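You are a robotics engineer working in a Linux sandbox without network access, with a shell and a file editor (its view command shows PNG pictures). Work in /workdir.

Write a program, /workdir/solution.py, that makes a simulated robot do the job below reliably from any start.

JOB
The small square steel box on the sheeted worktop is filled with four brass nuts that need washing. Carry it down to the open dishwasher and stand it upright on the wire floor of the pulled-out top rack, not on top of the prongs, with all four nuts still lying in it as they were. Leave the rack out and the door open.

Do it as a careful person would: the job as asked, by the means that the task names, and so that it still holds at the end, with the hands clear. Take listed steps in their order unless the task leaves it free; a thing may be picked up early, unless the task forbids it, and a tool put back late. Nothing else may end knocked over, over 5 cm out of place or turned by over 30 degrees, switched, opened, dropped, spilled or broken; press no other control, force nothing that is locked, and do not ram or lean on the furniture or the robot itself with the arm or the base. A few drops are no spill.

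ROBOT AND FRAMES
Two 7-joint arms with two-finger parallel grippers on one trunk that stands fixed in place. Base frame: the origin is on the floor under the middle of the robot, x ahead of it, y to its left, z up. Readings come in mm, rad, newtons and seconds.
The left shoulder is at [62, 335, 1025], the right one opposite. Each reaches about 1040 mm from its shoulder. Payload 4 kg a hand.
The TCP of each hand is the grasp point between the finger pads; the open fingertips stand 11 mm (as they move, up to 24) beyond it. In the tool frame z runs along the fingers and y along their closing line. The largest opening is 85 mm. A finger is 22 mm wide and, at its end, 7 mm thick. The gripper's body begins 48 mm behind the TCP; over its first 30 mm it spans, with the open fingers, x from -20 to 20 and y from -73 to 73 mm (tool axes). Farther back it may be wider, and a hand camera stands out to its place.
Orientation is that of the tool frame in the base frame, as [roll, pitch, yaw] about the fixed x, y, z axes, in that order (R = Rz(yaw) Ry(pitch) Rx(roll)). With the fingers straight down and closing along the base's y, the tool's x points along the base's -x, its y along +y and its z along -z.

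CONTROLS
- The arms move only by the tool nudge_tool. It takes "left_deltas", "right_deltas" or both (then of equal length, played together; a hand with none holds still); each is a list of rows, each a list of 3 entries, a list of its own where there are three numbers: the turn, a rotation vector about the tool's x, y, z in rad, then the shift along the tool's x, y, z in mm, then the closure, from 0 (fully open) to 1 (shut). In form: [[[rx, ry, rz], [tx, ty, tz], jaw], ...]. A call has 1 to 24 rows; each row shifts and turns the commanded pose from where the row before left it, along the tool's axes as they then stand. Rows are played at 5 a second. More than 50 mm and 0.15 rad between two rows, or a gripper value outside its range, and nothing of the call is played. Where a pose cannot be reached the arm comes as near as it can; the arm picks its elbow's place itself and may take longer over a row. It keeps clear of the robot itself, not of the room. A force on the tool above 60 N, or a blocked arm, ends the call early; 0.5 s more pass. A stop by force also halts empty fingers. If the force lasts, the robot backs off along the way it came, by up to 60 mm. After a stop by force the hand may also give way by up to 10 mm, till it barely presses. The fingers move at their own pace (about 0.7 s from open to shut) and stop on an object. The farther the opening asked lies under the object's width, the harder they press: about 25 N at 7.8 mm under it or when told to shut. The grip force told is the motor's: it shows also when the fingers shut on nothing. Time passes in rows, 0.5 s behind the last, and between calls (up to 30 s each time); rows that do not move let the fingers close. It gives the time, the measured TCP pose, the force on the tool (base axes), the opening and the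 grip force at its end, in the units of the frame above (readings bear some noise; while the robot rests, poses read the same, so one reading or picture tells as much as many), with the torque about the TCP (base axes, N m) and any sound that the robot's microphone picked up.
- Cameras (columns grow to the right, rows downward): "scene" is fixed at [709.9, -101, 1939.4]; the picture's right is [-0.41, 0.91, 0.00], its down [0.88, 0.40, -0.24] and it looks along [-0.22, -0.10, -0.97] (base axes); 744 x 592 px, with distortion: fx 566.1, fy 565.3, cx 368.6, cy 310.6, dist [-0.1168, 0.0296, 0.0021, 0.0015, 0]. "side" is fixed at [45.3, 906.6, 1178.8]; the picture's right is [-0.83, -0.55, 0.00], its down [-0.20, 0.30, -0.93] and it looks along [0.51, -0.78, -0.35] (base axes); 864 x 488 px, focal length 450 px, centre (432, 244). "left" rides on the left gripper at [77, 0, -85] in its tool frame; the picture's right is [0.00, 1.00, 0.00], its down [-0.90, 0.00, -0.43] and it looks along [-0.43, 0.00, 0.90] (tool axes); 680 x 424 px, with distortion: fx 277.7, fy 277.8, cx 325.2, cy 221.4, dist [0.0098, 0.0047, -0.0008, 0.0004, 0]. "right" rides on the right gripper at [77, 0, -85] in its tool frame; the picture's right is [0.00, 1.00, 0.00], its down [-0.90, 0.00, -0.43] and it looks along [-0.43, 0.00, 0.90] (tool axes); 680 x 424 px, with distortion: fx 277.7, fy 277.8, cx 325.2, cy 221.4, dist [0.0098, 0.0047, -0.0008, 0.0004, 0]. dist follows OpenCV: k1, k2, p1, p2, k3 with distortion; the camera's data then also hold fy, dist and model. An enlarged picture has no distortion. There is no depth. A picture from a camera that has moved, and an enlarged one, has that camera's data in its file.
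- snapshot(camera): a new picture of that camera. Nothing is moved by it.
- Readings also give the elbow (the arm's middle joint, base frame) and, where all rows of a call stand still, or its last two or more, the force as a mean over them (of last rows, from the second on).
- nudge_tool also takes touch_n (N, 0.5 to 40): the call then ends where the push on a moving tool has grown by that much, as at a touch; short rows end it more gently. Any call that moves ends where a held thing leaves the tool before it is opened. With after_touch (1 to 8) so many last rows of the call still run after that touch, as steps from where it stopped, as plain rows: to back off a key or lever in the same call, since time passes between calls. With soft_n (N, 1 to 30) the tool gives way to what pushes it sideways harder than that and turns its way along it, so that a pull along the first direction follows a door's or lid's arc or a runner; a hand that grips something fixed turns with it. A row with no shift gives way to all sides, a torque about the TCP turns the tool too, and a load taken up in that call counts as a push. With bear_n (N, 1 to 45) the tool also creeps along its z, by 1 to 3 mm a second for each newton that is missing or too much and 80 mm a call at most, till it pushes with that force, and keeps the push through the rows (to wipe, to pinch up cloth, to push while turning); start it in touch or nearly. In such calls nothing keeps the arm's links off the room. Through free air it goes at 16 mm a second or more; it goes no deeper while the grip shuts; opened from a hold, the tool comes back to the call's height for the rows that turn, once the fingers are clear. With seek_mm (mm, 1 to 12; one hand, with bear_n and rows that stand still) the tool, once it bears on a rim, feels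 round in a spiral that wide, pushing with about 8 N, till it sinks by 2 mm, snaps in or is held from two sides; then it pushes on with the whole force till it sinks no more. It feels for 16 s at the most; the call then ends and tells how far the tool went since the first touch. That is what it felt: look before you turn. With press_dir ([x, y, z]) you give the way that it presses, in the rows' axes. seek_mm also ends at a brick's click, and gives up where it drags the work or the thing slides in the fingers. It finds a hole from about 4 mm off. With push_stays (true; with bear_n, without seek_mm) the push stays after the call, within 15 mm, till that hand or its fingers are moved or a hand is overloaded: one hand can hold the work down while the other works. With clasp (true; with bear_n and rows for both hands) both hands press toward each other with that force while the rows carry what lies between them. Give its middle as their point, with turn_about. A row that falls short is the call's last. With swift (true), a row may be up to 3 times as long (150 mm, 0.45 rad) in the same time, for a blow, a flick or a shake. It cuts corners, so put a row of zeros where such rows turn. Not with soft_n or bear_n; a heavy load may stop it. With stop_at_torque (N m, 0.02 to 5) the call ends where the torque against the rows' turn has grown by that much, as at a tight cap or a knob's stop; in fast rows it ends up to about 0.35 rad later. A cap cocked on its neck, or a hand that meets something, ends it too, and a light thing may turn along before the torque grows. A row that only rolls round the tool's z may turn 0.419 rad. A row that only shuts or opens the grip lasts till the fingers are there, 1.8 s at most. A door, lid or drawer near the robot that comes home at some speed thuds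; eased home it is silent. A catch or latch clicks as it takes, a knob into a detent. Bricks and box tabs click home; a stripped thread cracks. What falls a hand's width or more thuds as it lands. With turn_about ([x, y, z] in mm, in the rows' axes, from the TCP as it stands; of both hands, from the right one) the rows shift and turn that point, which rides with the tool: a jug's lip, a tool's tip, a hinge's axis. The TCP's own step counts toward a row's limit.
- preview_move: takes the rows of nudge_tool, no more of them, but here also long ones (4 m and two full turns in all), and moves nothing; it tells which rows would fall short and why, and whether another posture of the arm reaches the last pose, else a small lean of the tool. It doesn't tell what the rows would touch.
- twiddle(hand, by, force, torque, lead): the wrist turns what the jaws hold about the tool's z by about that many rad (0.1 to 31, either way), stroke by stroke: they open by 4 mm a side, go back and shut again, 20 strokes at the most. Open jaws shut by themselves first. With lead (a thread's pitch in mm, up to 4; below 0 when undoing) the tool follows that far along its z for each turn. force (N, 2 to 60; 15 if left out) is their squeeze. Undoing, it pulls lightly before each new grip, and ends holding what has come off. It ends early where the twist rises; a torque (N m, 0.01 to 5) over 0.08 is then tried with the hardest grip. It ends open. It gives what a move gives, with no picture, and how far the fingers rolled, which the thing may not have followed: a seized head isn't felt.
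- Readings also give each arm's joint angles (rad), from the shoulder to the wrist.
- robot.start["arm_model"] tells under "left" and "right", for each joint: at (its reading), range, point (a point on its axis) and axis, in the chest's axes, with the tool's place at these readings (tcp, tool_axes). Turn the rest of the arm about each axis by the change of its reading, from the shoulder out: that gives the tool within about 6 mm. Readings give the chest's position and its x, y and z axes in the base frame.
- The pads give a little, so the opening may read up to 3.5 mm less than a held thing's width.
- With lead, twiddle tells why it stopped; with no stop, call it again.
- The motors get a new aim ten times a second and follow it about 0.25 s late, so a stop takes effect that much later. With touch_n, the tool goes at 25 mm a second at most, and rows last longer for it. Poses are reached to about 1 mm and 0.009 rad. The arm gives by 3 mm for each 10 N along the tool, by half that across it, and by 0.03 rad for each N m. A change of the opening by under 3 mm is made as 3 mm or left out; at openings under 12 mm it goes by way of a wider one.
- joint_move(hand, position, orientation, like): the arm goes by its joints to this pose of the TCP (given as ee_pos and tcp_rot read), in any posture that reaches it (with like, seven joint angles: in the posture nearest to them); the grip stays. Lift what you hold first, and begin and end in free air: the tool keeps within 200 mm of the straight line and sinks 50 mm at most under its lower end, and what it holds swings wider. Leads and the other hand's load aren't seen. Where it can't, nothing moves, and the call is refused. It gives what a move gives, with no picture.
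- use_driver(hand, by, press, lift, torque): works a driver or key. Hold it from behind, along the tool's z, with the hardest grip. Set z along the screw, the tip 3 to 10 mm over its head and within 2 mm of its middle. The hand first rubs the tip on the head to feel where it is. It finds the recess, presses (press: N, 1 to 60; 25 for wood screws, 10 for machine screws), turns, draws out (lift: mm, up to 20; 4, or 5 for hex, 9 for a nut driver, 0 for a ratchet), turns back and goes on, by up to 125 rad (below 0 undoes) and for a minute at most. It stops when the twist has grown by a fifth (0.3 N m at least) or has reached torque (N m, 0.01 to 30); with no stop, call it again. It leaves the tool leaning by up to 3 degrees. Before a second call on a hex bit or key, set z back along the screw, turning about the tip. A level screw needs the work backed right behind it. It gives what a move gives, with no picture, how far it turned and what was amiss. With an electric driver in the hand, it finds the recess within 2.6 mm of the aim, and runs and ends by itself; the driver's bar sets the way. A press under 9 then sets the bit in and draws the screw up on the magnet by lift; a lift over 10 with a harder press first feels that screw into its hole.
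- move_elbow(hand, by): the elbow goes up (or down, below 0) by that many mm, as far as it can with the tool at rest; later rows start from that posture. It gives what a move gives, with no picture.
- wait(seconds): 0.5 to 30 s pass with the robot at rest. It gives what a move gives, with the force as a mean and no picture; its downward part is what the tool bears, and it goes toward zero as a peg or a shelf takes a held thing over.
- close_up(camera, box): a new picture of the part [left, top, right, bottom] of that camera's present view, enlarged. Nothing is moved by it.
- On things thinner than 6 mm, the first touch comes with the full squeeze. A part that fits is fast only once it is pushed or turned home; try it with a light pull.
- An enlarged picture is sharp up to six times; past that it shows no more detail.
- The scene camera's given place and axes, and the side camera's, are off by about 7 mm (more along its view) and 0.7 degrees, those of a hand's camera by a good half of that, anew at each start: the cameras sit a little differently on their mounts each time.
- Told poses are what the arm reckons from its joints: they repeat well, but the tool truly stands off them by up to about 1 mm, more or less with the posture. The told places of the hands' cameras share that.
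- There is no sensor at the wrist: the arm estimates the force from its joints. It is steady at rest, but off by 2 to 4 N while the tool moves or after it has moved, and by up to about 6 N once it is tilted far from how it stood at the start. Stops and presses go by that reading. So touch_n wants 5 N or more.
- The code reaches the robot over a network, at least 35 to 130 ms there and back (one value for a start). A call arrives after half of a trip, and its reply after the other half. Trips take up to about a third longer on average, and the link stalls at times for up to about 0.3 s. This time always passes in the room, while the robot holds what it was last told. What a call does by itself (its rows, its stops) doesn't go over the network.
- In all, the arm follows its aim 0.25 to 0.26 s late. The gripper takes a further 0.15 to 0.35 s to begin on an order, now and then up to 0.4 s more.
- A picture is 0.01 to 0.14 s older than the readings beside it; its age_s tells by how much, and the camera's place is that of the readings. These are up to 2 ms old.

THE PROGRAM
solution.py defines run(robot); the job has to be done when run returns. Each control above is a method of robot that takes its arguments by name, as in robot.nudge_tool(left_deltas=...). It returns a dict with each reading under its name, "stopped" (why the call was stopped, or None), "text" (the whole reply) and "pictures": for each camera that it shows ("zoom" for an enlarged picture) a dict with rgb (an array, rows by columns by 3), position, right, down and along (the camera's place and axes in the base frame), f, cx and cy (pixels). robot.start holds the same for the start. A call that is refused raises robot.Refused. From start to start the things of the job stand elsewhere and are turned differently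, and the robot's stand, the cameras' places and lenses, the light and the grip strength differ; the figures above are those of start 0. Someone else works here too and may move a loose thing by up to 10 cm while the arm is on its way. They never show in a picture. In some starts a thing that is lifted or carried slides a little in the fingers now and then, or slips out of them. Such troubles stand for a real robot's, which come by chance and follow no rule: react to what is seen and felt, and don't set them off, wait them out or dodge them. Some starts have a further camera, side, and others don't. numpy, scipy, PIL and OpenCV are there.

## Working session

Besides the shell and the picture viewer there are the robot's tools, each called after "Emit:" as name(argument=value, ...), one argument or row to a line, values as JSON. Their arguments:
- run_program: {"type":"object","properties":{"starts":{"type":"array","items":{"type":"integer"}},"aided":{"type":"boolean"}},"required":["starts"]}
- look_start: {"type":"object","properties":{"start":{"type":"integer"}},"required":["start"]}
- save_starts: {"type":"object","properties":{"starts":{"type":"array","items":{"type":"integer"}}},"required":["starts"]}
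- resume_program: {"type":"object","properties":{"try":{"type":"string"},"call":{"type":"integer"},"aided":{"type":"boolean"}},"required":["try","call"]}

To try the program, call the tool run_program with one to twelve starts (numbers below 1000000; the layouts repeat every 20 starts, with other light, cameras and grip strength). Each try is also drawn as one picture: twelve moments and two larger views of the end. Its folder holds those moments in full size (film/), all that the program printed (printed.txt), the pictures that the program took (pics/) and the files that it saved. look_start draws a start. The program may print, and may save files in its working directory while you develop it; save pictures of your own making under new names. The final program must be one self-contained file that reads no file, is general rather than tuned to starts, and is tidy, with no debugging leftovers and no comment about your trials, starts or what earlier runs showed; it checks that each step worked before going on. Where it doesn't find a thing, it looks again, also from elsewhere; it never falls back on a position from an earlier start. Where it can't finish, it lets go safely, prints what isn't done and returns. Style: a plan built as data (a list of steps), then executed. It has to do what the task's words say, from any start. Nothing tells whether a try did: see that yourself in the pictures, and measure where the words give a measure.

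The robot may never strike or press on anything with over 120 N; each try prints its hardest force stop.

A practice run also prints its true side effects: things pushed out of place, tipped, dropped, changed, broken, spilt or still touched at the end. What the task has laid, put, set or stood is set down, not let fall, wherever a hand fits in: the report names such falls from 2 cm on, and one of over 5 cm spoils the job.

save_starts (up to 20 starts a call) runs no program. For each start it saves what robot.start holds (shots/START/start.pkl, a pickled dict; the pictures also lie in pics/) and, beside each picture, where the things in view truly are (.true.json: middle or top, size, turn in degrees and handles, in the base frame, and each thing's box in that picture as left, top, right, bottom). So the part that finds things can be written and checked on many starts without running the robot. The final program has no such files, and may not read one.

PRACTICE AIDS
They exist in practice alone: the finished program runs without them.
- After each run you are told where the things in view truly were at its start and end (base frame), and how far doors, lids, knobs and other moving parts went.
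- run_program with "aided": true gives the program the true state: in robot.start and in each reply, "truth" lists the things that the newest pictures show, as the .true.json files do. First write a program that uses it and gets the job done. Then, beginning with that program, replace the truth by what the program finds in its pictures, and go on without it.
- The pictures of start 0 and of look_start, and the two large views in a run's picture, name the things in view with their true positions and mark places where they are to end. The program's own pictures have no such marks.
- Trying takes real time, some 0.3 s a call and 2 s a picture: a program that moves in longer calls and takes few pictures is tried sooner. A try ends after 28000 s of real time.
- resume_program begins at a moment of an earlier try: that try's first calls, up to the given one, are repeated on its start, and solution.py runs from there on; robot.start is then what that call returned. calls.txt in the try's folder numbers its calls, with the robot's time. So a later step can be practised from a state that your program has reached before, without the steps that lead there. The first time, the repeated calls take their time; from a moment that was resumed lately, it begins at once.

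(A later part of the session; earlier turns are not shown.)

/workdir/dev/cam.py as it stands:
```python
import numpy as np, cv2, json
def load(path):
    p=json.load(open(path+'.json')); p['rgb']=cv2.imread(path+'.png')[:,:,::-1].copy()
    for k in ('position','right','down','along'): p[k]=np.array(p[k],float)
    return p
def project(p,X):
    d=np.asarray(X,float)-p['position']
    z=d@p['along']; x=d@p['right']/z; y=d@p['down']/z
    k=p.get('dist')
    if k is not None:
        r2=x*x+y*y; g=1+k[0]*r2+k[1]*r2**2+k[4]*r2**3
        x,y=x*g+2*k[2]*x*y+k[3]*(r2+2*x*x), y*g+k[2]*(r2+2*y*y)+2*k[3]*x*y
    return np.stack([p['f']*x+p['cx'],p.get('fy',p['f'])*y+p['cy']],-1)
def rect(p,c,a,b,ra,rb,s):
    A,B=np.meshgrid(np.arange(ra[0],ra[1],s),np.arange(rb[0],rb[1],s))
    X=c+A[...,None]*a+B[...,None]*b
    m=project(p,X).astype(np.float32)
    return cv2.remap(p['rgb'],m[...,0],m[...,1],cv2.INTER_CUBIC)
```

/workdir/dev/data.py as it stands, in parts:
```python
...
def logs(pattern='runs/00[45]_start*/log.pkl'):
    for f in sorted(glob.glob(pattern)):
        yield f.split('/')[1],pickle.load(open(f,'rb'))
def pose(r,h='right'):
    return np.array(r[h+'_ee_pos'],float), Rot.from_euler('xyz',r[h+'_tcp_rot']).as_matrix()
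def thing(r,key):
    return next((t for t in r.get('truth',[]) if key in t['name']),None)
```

View /workdir/pics/a.png

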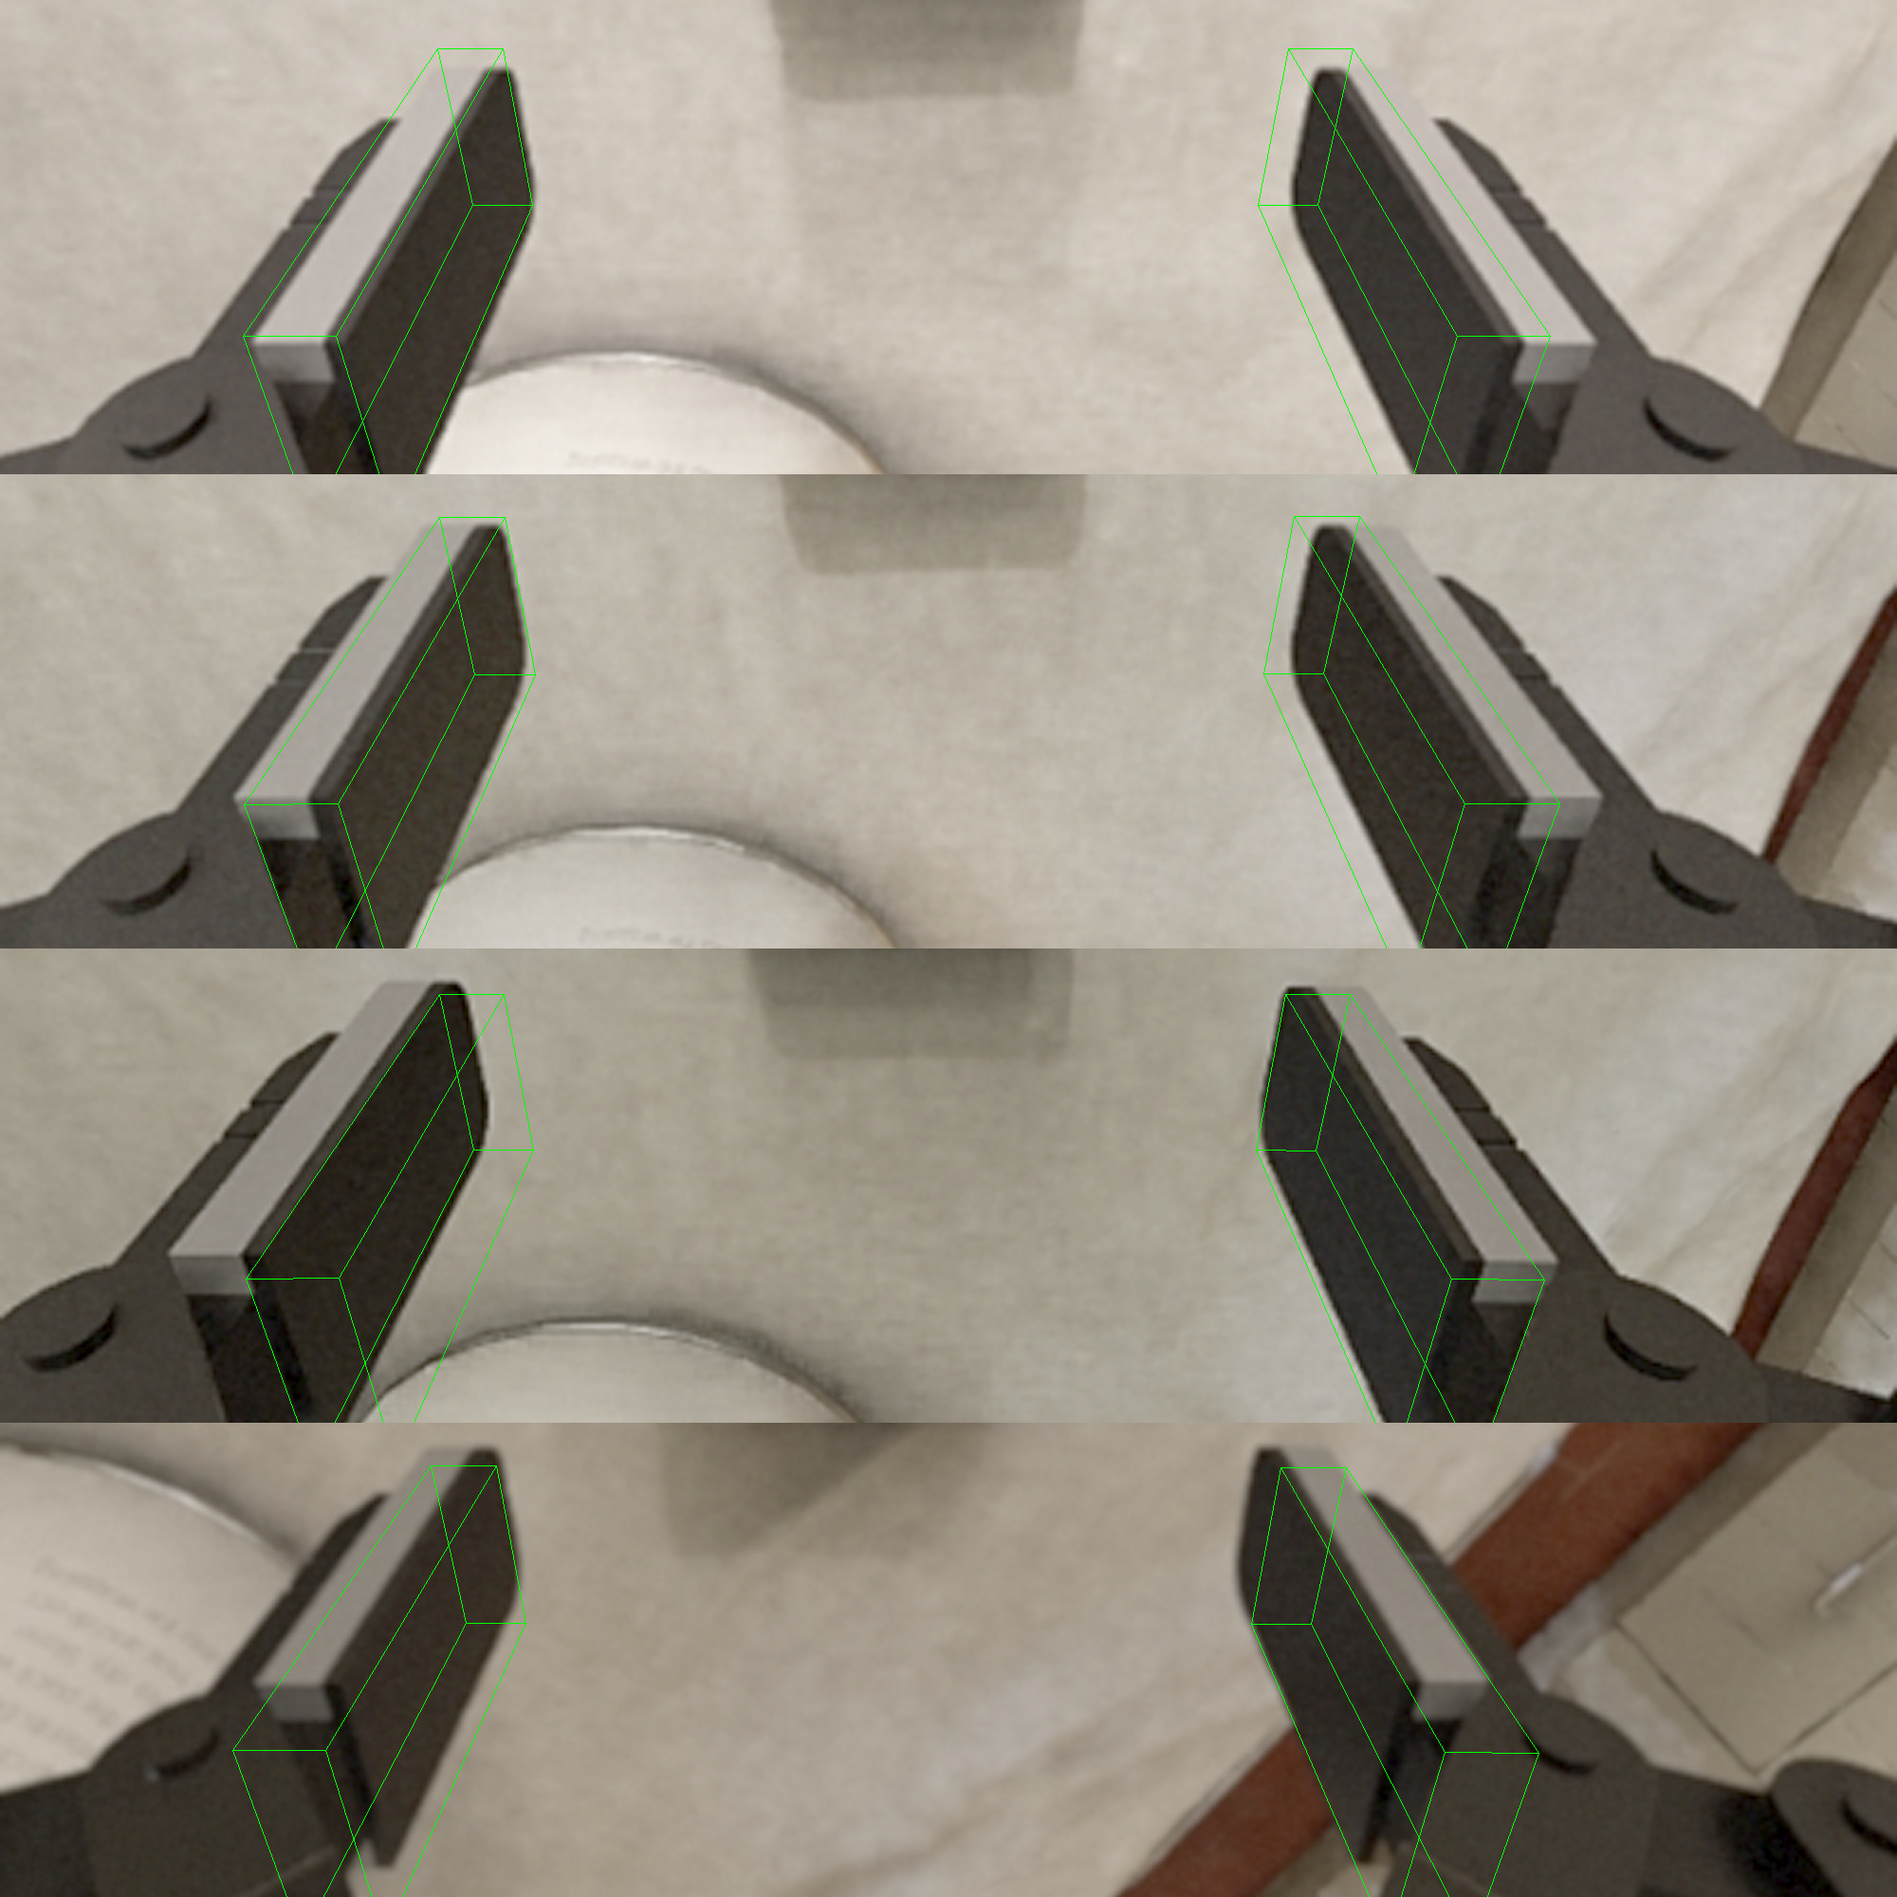

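```bash
cd /workdir; python3 - <<'E'
import sys; sys.path.insert(0,'dev')
from cam import *; from data import *
np.set_printoptions(suppress=True,precision=3,linewidth=200)
for n,L in list(logs())[4:6]:
    for tag,r in L:
        if 'right' in r.get('pictures',{}):
            p=r['pictures']['right']; P,R=pose(r)
            print(n,tag,R.T@(p['position']-P),R.T@p['along'],R.T@p['right'],p['age_s'])
print(L[5][1]['text'])
E
```

```text
005_start21 start [ 77.2     0.089 -83.8  ] [-0.43  -0.001  0.903] [-0.     1.     0.001] 0.034
005_start21 ready [ 77.      0.508 -83.699] [-0.43  -0.001  0.903] [-0.001  1.     0.   ] 0.04
005_start21 rack_high [ 76.321   0.615 -83.347] [-0.43   0.001  0.903] [-0.     1.    -0.001] 0.047
005_start21 rack1 [ 76.419   0.535 -84.255] [-0.429  0.001  0.903] [ 0.001  1.    -0.001] 0.044
005_start21 rack2 [ 76.694   0.427 -83.954] [-0.429  0.     0.903] [0.001 1.    0.   ] 0.047
005_start21 box1 [ 77.092  -0.077 -84.109] [-0.428 -0.     0.904] [-0.  1.  0.] 0.022
005_start21 box2 [ 77.473   0.431 -83.655] [-0.429 -0.     0.903] [-0.  1.  0.] 0.04
005_start21 box3 [ 77.099   0.248 -83.963] [-0.429  0.     0.903] [-0.  1. -0.] 0.036
005_start21 held1 [ 77.177   0.492 -83.634] [-0.429 -0.001  0.903] [-0.     1.     0.001] 0.028
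005_start21 held2 [ 76.134   0.641 -84.154] [-0.429  0.002  0.903] [ 0.001  1.    -0.002] 0.051
005_start21 held3 [ 76.623   0.552 -83.654] [-0.429  0.002  0.903] [ 0.001  1.    -0.002] 0.049
005_start21 held4 [ 76.411   0.339 -83.954] [-0.429  0.001  0.903] [ 0.     1.    -0.001] 0.035
005_start21 held5 [ 76.222   0.499 -83.92 ] [-0.429  0.001  0.903] [ 0.     1.    -0.001] 0.02
005_start21 free0 [ 76.293   0.428 -84.019] [-0.43   0.001  0.903] [ 0.     1.    -0.001] 0.049
005_start21 free1 [ 76.683   0.218 -83.43 ] [-0.43   0.001  0.903] [ 0.     1.    -0.001] 0.045
005_start21 free2 [ 76.541   0.436 -83.53 ] [-0.43   0.     0.903] [-0.  1. -0.] 0.021
005_start22 start [ 77.301  -0.627 -83.8  ] [-0.431 -0.     0.903] [-0.001  1.    -0.   ] 0.028
005_start22 ready [ 77.267   0.359 -83.946] [-0.431 -0.002  0.902] [-0.001  1.     0.001] 0.017
005_start22 rack_high [ 77.049   0.389 -83.653] [-0.43  -0.001  0.903] [-0.001  1.     0.   ] 0.019
005_start22 rack1 [ 76.936   0.142 -84.   ] [-0.429 -0.001  0.903] [0.    1.    0.001] 0.026
005_start22 rack2 [ 77.074   0.283 -83.801] [-0.429 -0.001  0.903] [-0.002  1.     0.   ] 0.034
005_start22 box1 [ 77.172  -0.048 -83.746] [-0.43  -0.001  0.903] [0.    1.    0.001] 0.025
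005_start22 box2 [ 77.411  -0.337 -83.69 ] [-0.431 -0.     0.902] [-0.001  1.    -0.   ] 0.02
005_start22 box3 [ 77.458  -0.324 -84.033] [-0.432 -0.001  0.902] [-0.001  1.     0.   ] 0.017
005_start22 held1 [ 77.328  -0.376 -83.668] [-0.43  -0.001  0.903] [-0.002  1.     0.   ] 0.036
005_start22 held2 [ 76.935   0.38  -83.7  ] [-0.43  -0.     0.903] [-0.001  1.    -0.   ] 0.046
005_start22 held3 [ 77.176   0.625 -83.533] [-0.43  -0.001  0.903] [-0.     1.     0.001] 0.04
005_start22 held4 [ 77.193   0.768 -83.953] [-0.43  -0.     0.903] [-0.001  1.    -0.   ] 0.028
005_start22 held5 [ 77.181   0.696 -83.731] [-0.431 -0.002  0.902] [-0.001  1.     0.001] 0.031
005_start22 free0 [ 77.014   0.436 -83.786] [-0.43   0.001  0.903] [ 0.     1.    -0.001] 0.018
005_start22 free1 [ 77.241   0.112 -84.061] [-0.43  -0.     0.903] [0. 1. 0.] 0.016
005_start22 free2 [ 76.906   0.453 -83.754] [-0.429 -0.     0.903] [0. 1. 0.] 0.029
time_s: 21.8
left_ee_pos: [299.9, 600.0, 1150.3]
left_tcp_rot: [-3.14, -0.002, -1.571]
left_contact_force: [1.4, 0.3, -1.0]
left_moment: [-0.23, 0.37, 0.09]
left_opening: 85.1
left_gripper_force: 0.0
left_joint angles: [-0.859, 0.112, -0.01, 1.405, 0.0, 1.623, 2.419]
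left_elbow: [87.0, 368.9, 1443.1]
right_ee_pos: [379.0, 74.6, 999.8]
right_tcp_rot: [3.137, 0.002, -0.789]
right_contact_force: [-0.8, -0.7, -0.3]
right_moment: [0.07, -0.16, -0.01]
right_opening: 85.1
right_gripper_force: 0.1
right_joint angles: [0.77, 0.543, -0.225, 1.288, 0.115, 1.326, -1.78]
right_elbow: [218.9, -184.1, 1385.9]
right joints allow a turn about the tool's z of: [2.094, -5.585]
chest position: [-0.0, -0.1, 1024.9]
chest axes: [[1.0, 0.0, -0.0001], [0.0, 1.0, 0.0], [0.0001, 0.0, 1.0]]
```

```bash
cd /workdir; cat > dev/per.py <<'E'
import itertools
import cv2, numpy as np
from scipy.optimize import least_squares
from scipy.spatial.transform import Rotation

def turn(v): return Rotation.from_rotvec(v).as_matrix()

class View:
    def __init__(self, picture, mount=np.zeros(6)):
        self.picture=picture
        self.rgb=picture['rgb'].astype(np.float32)
        self.grey=self.rgb.mean(axis=2)
        self.shade=np.log(cv2.GaussianBlur(self.grey,(0,0),0.7)+12)
        self.focal=np.array([picture['f'],picture.get('fy',picture['f'])])
        self.middle=np.array([picture['cx'],picture['cy']])
        self.dist=picture.get('dist',np.zeros(5))
        self.set_mount(mount)
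    def set_mount(self,mount):
        p=self.picture
        told=np.array([p['right'],p['down'],p['along']],float).T
        self.origin=p['position']+told@mount[:3]
        self.axes=told@turn(mount[3:])
    def project(self,points):
        local=(points-self.origin)@self.axes
        depth=np.maximum(local[...,2],1e-3)
        x,y=np.clip(local[...,0]/depth,-1.6,1.6),np.clip(local[...,1]/depth,-1.6,1.6)
        k1,k2,p1,p2,k3=self.dist
        r2=x*x+y*y
        g=1+r2*(k1+r2*(k2+r2*k3))
        return np.stack([x*g+2*p1*x*y+p2*(r2+2*x*x),y*g+p1*(r2+2*y*y)+2*p2*x*y],-1)*self.focal+self.middle

def sample(image,pixels):
    from scipy.ndimage import map_coordinates
    return map_coordinates(image,[pixels[...,1],pixels[...,0]],order=1,cval=np.nan)

def outline(segments):
    pts,al,br,gr=[],[],[],[]
    for i,(a,b,bright,n) in enumerate(segments):
        a,b=np.array(a,float),np.array(b,float)
        pts+=list(np.linspace(a,b,n)); al+=[(b-a)/np.linalg.norm(b-a)]*n; br+=[bright]*n; gr+=[i]*n
    return np.array(pts),np.array(al),np.array(br,float),np.array(gr)

def normals(view,pts,al,br):
    px=view.project(pts); t=view.project(pts+al)-px
    n=np.stack([-t[:,1],t[:,0]],-1); n/=np.linalg.norm(n,axis=1,keepdims=True)
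    s=np.sign(((view.project(pts+br)-px)*n).sum(1))
    return px,n*s[:,None]

def find_edges(view,px,n,reach):
    off=np.arange(-reach-1,reach+1.01,0.25)
    prof=np.nan_to_num(sample(view.grey,px[:,None]+off[:,None]*n[:,None]))
    rise=prof[:,8:]-prof[:,:-8]; off=off[4:-4]
    best=np.argmax(rise*(1-0.5*(off/reach)**2),axis=1); i=np.arange(len(px))
    contrast=rise[i,best]/(prof[i,best+4]+12)
    return off[best],np.clip(contrast/0.25,0,1)

def pad_model(d):
    inner,rubber,outer,half,tip,heel=d
    seg=[]
    for s in (1,-1):
        seg+=[([-half+4,s*inner,tip],[half-3,s*inner,tip],[0,0,1],8),
              ([-half,s*inner,tip-5],[-half,s*inner,heel+8],[-1,0,0],12),
              ([half,s*rubber,tip-3],[half,s*rubber,heel+2],[0,s,0],12),
              ([half,s*outer,tip-16],[half,s*outer,heel+2],[0,-s,0],8),
              ([half,s*(rubber+1),heel],[half,s*(outer-1),heel],[0,0,1],5)]
    return outline(seg)

def calibrate(picture,P,R,d,verbose=False):
    view=View(picture); pts,al,br,gr=pad_model(d)
    pts,al,br=P+pts@R.T,al@R.T,br@R.T
    px,n=normals(view,pts,al,br)
    g=np.arange(-12,12.1,1.5)
    sh=np.array(list(itertools.product(g,g,g)))
    q=view.project(pts-(sh@view.axes.T)[:,None])
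    c=np.nan_to_num(sample(view.shade,q+2.5*n)-sample(view.shade,q-2.5*n))
    sc=np.clip(c,-0.3,0.3).mean(1)
    m=np.r_[sh[np.argmax(sc)],0,0,0]
    spread=np.r_[5,5,5,.005,.005,.005]
    for reach in (5,3,2):
        view.set_mount(m); px,n=normals(view,pts,al,br)
        off,w=find_edges(view,px,n,reach); tgt=px+off[:,None]*n
        def res(m):
            view.set_mount(m)
            return np.r_[w*((view.project(pts)-tgt)*n).sum(1),m/spread]
        m=least_squares(res,m,loss='soft_l1',f_scale=0.7,x_scale=spread).x
    view.set_mount(m); e=((tgt-view.project(pts))*n).sum(1)
    return m,e,w,gr,(pts,tgt,n)
E
cat > dev/t_cal.py <<'E'
import sys; sys.path.insert(0,'dev')
from per import *; from data import *
np.set_printoptions(suppress=True,precision=2,linewidth=200)
d=np.array([42.5,43.8,50,11,11,-26.5])
E=[]
for n,L in logs():
    L=dict(L)
    for tag in ('start','ready','rack1','box1','box2'):
        if tag not in L: continue
        r=L[tag]; P,R=pose(r)
        m,e,w,gr,_=calibrate(r['pictures']['right'],P,R,d)
        ee=np.array([np.median(e[gr==i]) for i in range(10)])
        print(n,tag.ljust(6),m[:3],np.degrees(m[3:]),'inl %.2f'%np.mean((abs(e)<1)&(w>.5)),ee, r['right_opening']); E.append(ee)
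print(np.median(E,0))
E
python3 dev/t_cal.py
```

```text
004_start0 start  [-1.93  0.04  3.01] [-0.32  0.08  0.11] inl 0.68 [ 0.1  -0.28  0.39  1.25 -0.01  0.58 -0.36  0.49  1.51 -0.14] 85.1
004_start0 rack1  [-2.81  0.4   2.92] [ 0.06 -0.    0.02] inl 0.68 [-0.39 -0.63  0.51  1.48  0.46 -0.05 -0.3   0.57  1.43  0.73] 85.1
004_start0 box1   [-1.92  0.79  2.89] [0.07 0.02 0.01] inl 0.82 [-0.38 -0.3   0.31  1.55  0.33 -0.37 -0.27  0.28  1.71  0.29] 85.1
004_start0 box2   [-1.88  0.9   2.78] [0.09 0.01 0.02] inl 0.82 [-0.43 -0.28  0.3   1.58  0.21 -0.37 -0.27  0.28  1.7   0.29] 85.1
004_start10 start  [-0.95  0.64 -7.13] [-0.02 -0.06  0.03] inl 0.82 [-0.27 -0.28  0.3   1.44  0.25 -0.28 -0.06  0.57  1.42  0.29] 85.3
004_start10 rack1  [-1.32  1.6  -6.48] [ 0.01 -0.02 -0.01] inl 0.67 [-0.18  1.96  0.78  1.21  0.43 -0.11 -0.24  0.61  1.51  0.21] 85.3
004_start10 box1   [-0.91  1.37 -7.34] [-0.01 -0.02  0.05] inl 0.80 [-0.28 -0.28  0.29  1.46  0.28 -0.34 -0.24  0.49  1.5   0.31] 85.3
004_start10 box2   [-1.08  1.56 -7.16] [-0.01 -0.03  0.04] inl 0.81 [-0.21 -0.27  0.29  1.46  0.12 -0.24 -0.25  0.49  1.62  0.31] 85.3
004_start19 start  [-3.96 -1.8   1.95] [-0.07 -0.03  0.16] inl 0.70 [-0.2  -0.23  0.48  1.53  0.04 -1.86 -0.02  0.51  1.74  0.08] 85.1
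004_start19 rack1  [-3.69 -1.27  2.19] [0.03 0.03 0.22] inl 0.68 [-0.31  0.22  0.55  1.46  0.19 -0.23 -0.16  0.54  1.7  -0.68] 85.1
004_start19 box1   [-3.93 -1.56  2.13] [ 0.03 -0.01  0.15] inl 0.80 [-0.17 -0.24  0.5   1.75  0.16 -0.25 -0.02  0.51  1.72  0.26] 85.1
004_start19 box2   [-4.22 -1.69  1.55] [ 0.01 -0.03  0.09] inl 0.81 [-0.13 -0.26  0.26  1.74  0.23 -0.25 -0.13  0.51  1.74  0.25] 85.1
004_start3 start  [-1.84  1.46  3.91] [-0.1   0.11 -0.07] inl 0.74 [-0.12 -0.28  0.43  1.45  0.32 -0.33 -0.28  0.29  1.71  0.12] 85.3
004_start3 rack1  [-1.34 -1.83  7.04] [-2.46  0.06  0.  ] inl 0.49 [ 0.85 -0.38  0.9   0.86 -1.66  0.68 -0.4   0.65  1.22 -2.14] 85.3
004_start3 box1   [-1.27  2.09  3.77] [ 0.06  0.13 -0.01] inl 0.81 [-0.28 -0.27  0.53  1.71  0.22 -0.51 -0.28  0.29  1.7   0.52] 85.3
004_start3 box2   [-1.05  2.14  4.53] [0.08 0.14 0.02] inl 0.81 [-0.29 -0.29  0.43  1.68  0.26 -0.49 -0.28  0.29  1.7   0.32] 85.3
005_start21 start  [ 1.1   2.26 -1.81] [-0.   -0.02 -0.28] inl 0.82 [-0.24 -0.25  0.51  1.48  0.24 -0.3  -0.3   0.3   1.57  0.23] 85.2
005_start21 ready  [ 0.87 -0.32 -0.1 ] [-0.88 -0.09 -0.06] inl 0.41 [-1.55 -2.1   0.51  1.48 -0.11  1.2  -0.45  0.8   0.74 -1.55] 85.2
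005_start21 rack1  [ 0.56  1.26 -1.78] [-0.05 -0.08 -0.19] inl 0.66 [-0.32  1.93  0.54  1.31  0.15 -0.03 -0.18  0.46  1.31 -0.25] 85.2
005_start21 box1   [ 1.18  2.24 -1.57] [-0.01 -0.04 -0.3 ] inl 0.82 [-0.24 -0.27  0.29  1.58  0.05 -0.3  -0.3   0.31  1.56  0.25] 85.2
005_start21 box2   [ 0.68  2.64 -1.81] [-0.01 -0.03 -0.32] inl 0.82 [-0.23 -0.27  0.39  1.47  0.03 -0.35 -0.27  0.29  1.72  0.35] 85.2
005_start22 start  [ 1.65  3.29 -0.76] [-0.19 -0.03 -0.06] inl 0.80 [-0.14 -0.27  0.51  1.61  0.    0.03 -0.25  0.5   1.62  0.04] 85.1
005_start22 ready  [ 5.24  0.16 -7.43] [-0.29 -0.55 -0.3 ] inl 0.47 [-0.02  0.27  0.42  0.67 -0.27  1.77  0.55  0.92  0.42 -0.15] 85.1
005_start22 rack1  [ 0.89  2.94 -0.91] [-0.14 -0.04 -0.09] inl 0.60 [-0.01  0.38  0.76  1.47 -0.07 -0.13 -0.06  0.83  1.42  0.84] 85.1
005_start22 box1   [ 1.07  3.49 -0.9 ] [-0.09 -0.01 -0.06] inl 0.82 [-0.25 -0.26  0.39  1.73  0.23 -0.04 -0.27  0.29  1.72  0.43] 85.1
005_start22 box2   [ 1.29  3.6  -0.81] [-0.08 -0.05 -0.18] inl 0.81 [-0.13 -0.27  0.29  1.72  0.05 -0.13 -0.28  0.41  1.71  0.31] 85.1
005_start24 start  [2.38 4.17 5.73] [-0.06 -0.1  -0.23] inl 0.81 [-0.27 -0.24  0.51  1.74  0.23 -0.13 -0.17  0.54  1.7   0.32] 85.3
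005_start24 ready  [ 7.62  0.48 -0.73] [-0.94 -0.8   0.53] inl 0.47 [ 0.18  0.44  0.07  0.11  0.13  1.44  0.7   0.93 -0.03 -0.69] 85.3
005_start24 rack1  [1.81 4.   5.6 ] [-0.02 -0.03 -0.17] inl 0.68 [-0.28  1.66  0.82  1.65  0.14 -0.18 -0.25  0.56  1.86  0.29] 85.3
005_start24 box1   [2.31 4.04 6.11] [-0.05 -0.06 -0.25] inl 0.81 [-0.25 -0.26  0.53  1.84  0.25 -0.04 -0.29  0.55  1.69  0.23] 85.3
005_start24 box2   [2.23 3.9  5.49] [-0.04 -0.11 -0.25] inl 0.81 [-0.24 -0.26  0.53  1.95  0.28 -0.02 -0.3   0.54  1.81  0.3 ] 85.3
005_start25 start  [4.51 4.55 2.7 ] [-0.08  0.06 -0.02] inl 0.76 [-0.42 -0.27  0.5   1.5   0.19 -0.14 -0.21  0.42  1.58  0.05] 85.1
005_start25 ready  [ 7.74  2.83 -0.96] [-0.28 -0.25 -0.01] inl 0.54 [-0.02 -0.53 -0.39  0.55 -0.19  0.47  0.12  0.95  0.54 -0.26] 85.1
005_start25 rack1  [4.86 4.78 2.43] [ 0.03  0.04 -0.14] inl 0.67 [-0.31  1.69  0.7   1.41  0.23 -0.23 -0.24  0.49  1.75  0.26] 85.1
005_start25 box1   [4.93 4.62 2.41] [ 0.03  0.07 -0.05] inl 0.81 [-0.26 -0.15  0.55  1.7   0.09 -0.44 -0.29  0.3   1.67  0.46] 85.1
005_start25 box2   [4.71 4.49 2.72] [0.04 0.1  0.01] inl 0.81 [-0.24 -0.26  0.53  1.72  0.06 -0.35 -0.3   0.31  1.68  0.38] 85.1
005_start26 start  [1.24 0.19 6.  ] [-0.1   0.11  0.06] inl 0.81 [-0.1  -0.27  0.28  1.46  0.35 -0.12 -0.4   0.28  1.59  0.08] 85.2
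005_start26 ready  [1.61 0.45 6.  ] [-0.04  0.09  0.15] inl 0.62 [-2.   -0.49  0.49  1.51 -0.02 -0.22 -0.51  0.51  1.48  0.06] 85.2
005_start26 rack1  [1.11 0.49 6.57] [-0.07  0.24  0.15] inl 0.67 [-0.18  2.08  0.67  1.09  0.02 -0.04 -0.42  0.29  1.46 -0.21] 85.2
005_start26 box1   [1.67 0.52 5.87] [-0.04  0.1   0.14] inl 0.82 [-0.38 -0.26  0.26  1.49  0.29 -0.24 -0.5   0.25  1.5   0.04] 85.2
005_start26 box2   [1.46 0.6  6.29] [-0.07  0.16  0.15] inl 0.82 [-0.21 -0.49  0.26  1.5   0.12 -0.26 -0.52  0.27  1.59  0.08] 85.2
005_start27 start  [ 1.72  4.21 -3.87] [0.01 0.22 0.02] inl 0.83 [-0.23 -0.47  0.15  1.04  0.45 -0.24 -0.39  0.26  1.36  0.17] 85.3
005_start27 ready  [ 2.77  4.23 -7.41] [-0.3   0.32  1.98] inl 0.58 [ 0.78  2.18  1.45  0.48 -4.11  0.34 -0.4   0.31  0.43 -0.21] 85.3
005_start27 rack1  [ 1.43  3.83 -4.2 ] [ 0.03  0.14 -0.01] inl 0.76 [-0.4   1.99  0.52  0.98  0.2  -0.28 -0.4   0.28  1.22  0.2 ] 85.3
005_start27 box1   [ 0.95  3.66 -3.79] [-0.01  0.2   0.19] inl 0.81 [-0.29 -0.29  0.32  1.18  0.21 -0.26 -0.54  0.05  1.19  0.02] 85.3
005_start27 box2   [ 1.11  4.03 -3.97] [-0.02  0.2   0.1 ] inl 0.81 [-0.28 -0.5   0.25  1.25  0.17 -0.27 -0.47  0.21  1.29  0.15] 85.3
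005_start28 start  [ 0.33 -6.05 -2.17] [-0.06 -0.12 -0.12] inl 0.79 [-0.18 -0.29  0.29  1.47  0.21 -0.19 -0.27  0.31  1.46  0.12] 85.3
005_start28 ready  [ 1.78 -7.6   0.02] [-0.36 -0.61  0.02] inl 0.33 [-0.46 -1.01  0.3   1.46  1.03  1.02  0.35  1.07  0.75 -0.11] 85.3
005_start28 rack1  [ 0.49 -5.39 -2.08] [ 0.01 -0.   -0.1 ] inl 0.63 [-0.4  -2.11  0.61  1.37  0.13 -0.11 -0.33  0.47  1.52  0.41] 85.3
005_start28 box1   [ 0.72 -6.02 -2.  ] [ 0.02 -0.05 -0.06] inl 0.82 [-0.18 -0.26  0.26  1.63  0.18 -0.45 -0.24  0.26  1.62  0.33] 85.3
005_start28 box2   [ 0.41 -5.62 -2.37] [ 0.01 -0.02 -0.08] inl 0.82 [-0.13 -0.51  0.27  1.48  0.25 -0.29 -0.25  0.26  1.62  0.42] 85.3
005_start29 start  [ 1.07 -2.69 -2.8 ] [-0.08 -0.18 -0.4 ] inl 0.72 [-0.28 -0.32  0.33  1.55  0.43 -0.18 -0.29  0.43  1.5   0.19] 85.3
005_start29 ready  [ 1.56 -2.52 -3.04] [-0.01 -0.09 -0.4 ] inl 0.56 [ 1.95  1.98  0.51  1.49 -0.1  -0.38 -0.24  0.73  1.26  0.18] 85.3
005_start29 rack1  [ 1.76 -2.4  -2.83] [-0.01 -0.11 -0.12] inl 0.61 [-0.38  1.88  0.59  1.33  0.36  0.15 -0.36  0.57  1.24 -0.6 ] 85.3
005_start29 box1   [ 1.45 -1.99 -2.97] [ 0.03 -0.15 -0.19] inl 0.82 [-0.25 -0.27  0.27  1.73  0.25 -0.28 -0.26  0.28  1.47  0.44] 85.3
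005_start29 box2   [ 1.69 -2.66 -2.63] [ 0.03 -0.21 -0.28] inl 0.82 [-0.32 -0.29  0.3   1.69  0.18 -0.27 -0.25  0.27  1.72  0.46] 85.3
[-0.24 -0.27  0.43  1.48  0.19 -0.23 -0.27  0.45  1.56  0.22]
```

```bash
cd /workdir; cat > dev/t_avg.py <<'E'
import sys; sys.path.insert(0,'dev')
from per import *; from data import *
np.set_printoptions(suppress=True,precision=2,linewidth=200)
d=np.array([42.5,43.9,49.45,11,11,-26.5])
u=np.array([1,1,0])/2**.5; v=np.array([-1,1,0])/2**.5; z=np.array([0,0,1.])
M={}
acc={}
def plane(view,img,c,a,b,h,s):
    g=np.arange(-h,h+s/2,s); A,B=np.meshgrid(g,g)
    return sample(img,view.project(c+A[...,None]*a+B[...,None]*b))
for n,L in logs():
    L0=L; L={}
    for k,r in L0: 
        if 'right' in r.get('pictures',{}): L.setdefault(k,r)
    r=L['box1']; P,R=pose(r)
    m,e,w,gr,_=calibrate(r['pictures']['right'],P,R,d); M[n]=m
    print(n,m[:3],np.array([np.median(e[gr==i]) for i in range(10)]))
    for tag in ('box1','box2','box3'):
        r=L[tag]; V=View(r['pictures']['right'],m); c=np.array(thing(r,'steel')['centre'])+18*z
        acc.setdefault(tag,[]).append(plane(V,V.grey,c,v,u,50,0.2))
    k=np.array(thing(L['start'],'rack floor')['top'])
    for tag in ('rack1','rack2'):
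        for h in (-2,77):
            V=View(L[tag]['pictures']['right'],m)
            acc.setdefault((tag,h),[]).append(plane(V,V.grey,k+h*z,-u,v,290,0.6))
pickle.dump(M,open('dev/mounts.pkl','wb'))
ims=[np.nan_to_num(np.nanmean(acc[t],0)) for t in ('box1','box2','box3')]
ims2=[np.nan_to_num(acc[t][3]) for t in ('box1','box2','box3')]
im=np.vstack([np.hstack(ims),np.hstack(ims2)])
cv2.imwrite('pics/a.png',255*(im/255)**.7)
A={k:np.nan_to_num(np.nanmean(a,0)) for k,a in acc.items()}
cv2.imwrite('pics/b.png',1.4*np.vstack([np.hstack([A[(t,h)][300:] for t in ('rack1','rack2')]) for h in (-2,77)]))
pickle.dump(acc,open('/tmp/acc.pkl','wb'))
E
python3 dev/t_avg.py 2>&1 | grep -v Warn
```

```text
[ WARN:0@10.181] global loadsave.cpp:1063 imwrite_ Unsupported depth image for selected encoder is fallbacked to CV_8U.
  A={k:np.nan_to_num(np.nanmean(a,0)) for k,a in acc.items()}
004_start0 [-1.92  0.91  2.8 ] [-0.42 -0.28  0.05  0.7   0.19 -0.4  -0.25  0.24  0.75  0.16]
004_start10 [-0.88  1.48 -7.38] [-0.34 -0.25  0.11  0.52  0.04 -0.36 -0.21  0.22  0.55  0.19]
004_start19 [-3.92 -1.5   2.09] [-0.19 -0.26  0.27  0.73  0.16 -0.22 -0.03  0.27  0.71  0.08]
004_start3 [-1.38  2.16  3.72] [-0.29 -0.25  0.26  0.61  0.19 -0.49 -0.27  0.02  0.72  0.28]
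005_start21 [ 1.17  2.27 -1.57] [-0.24 -0.26  0.25  0.74  0.04 -0.26 -0.25  0.25  0.62  0.25]
005_start22 [ 1.1   3.53 -0.95] [-0.29 -0.24  0.25  0.76  0.12 -0.03 -0.28  0.28  0.72  0.2 ]
005_start24 [2.31 4.1  6.03] [-0.27 -0.25  0.26  0.74  0.18 -0.19 -0.27  0.29  0.72  0.15]
005_start25 [4.86 4.66 2.37] [-0.24 -0.03  0.27  0.46  0.1  -0.38 -0.27  0.05  0.71  0.29]
005_start26 [1.66 0.58 5.83] [-0.45 -0.28  0.02  0.47  0.39 -0.24 -0.5   0.01  0.49  0.04]
005_start27 [ 1.37  4.26 -4.01] [-0.26 -0.46 -0.04  0.54  0.19 -0.25 -0.51 -0.    0.48  0.04]
005_start28 [ 0.72 -5.93 -2.03] [-0.23 -0.4   0.02  0.6   0.08 -0.37 -0.24  0.24  0.51  0.24]
005_start29 [ 1.55 -1.92 -3.  ] [-0.23 -0.24  0.22  0.52  0.03 -0.25 -0.23  0.24  0.64  0.23]
```

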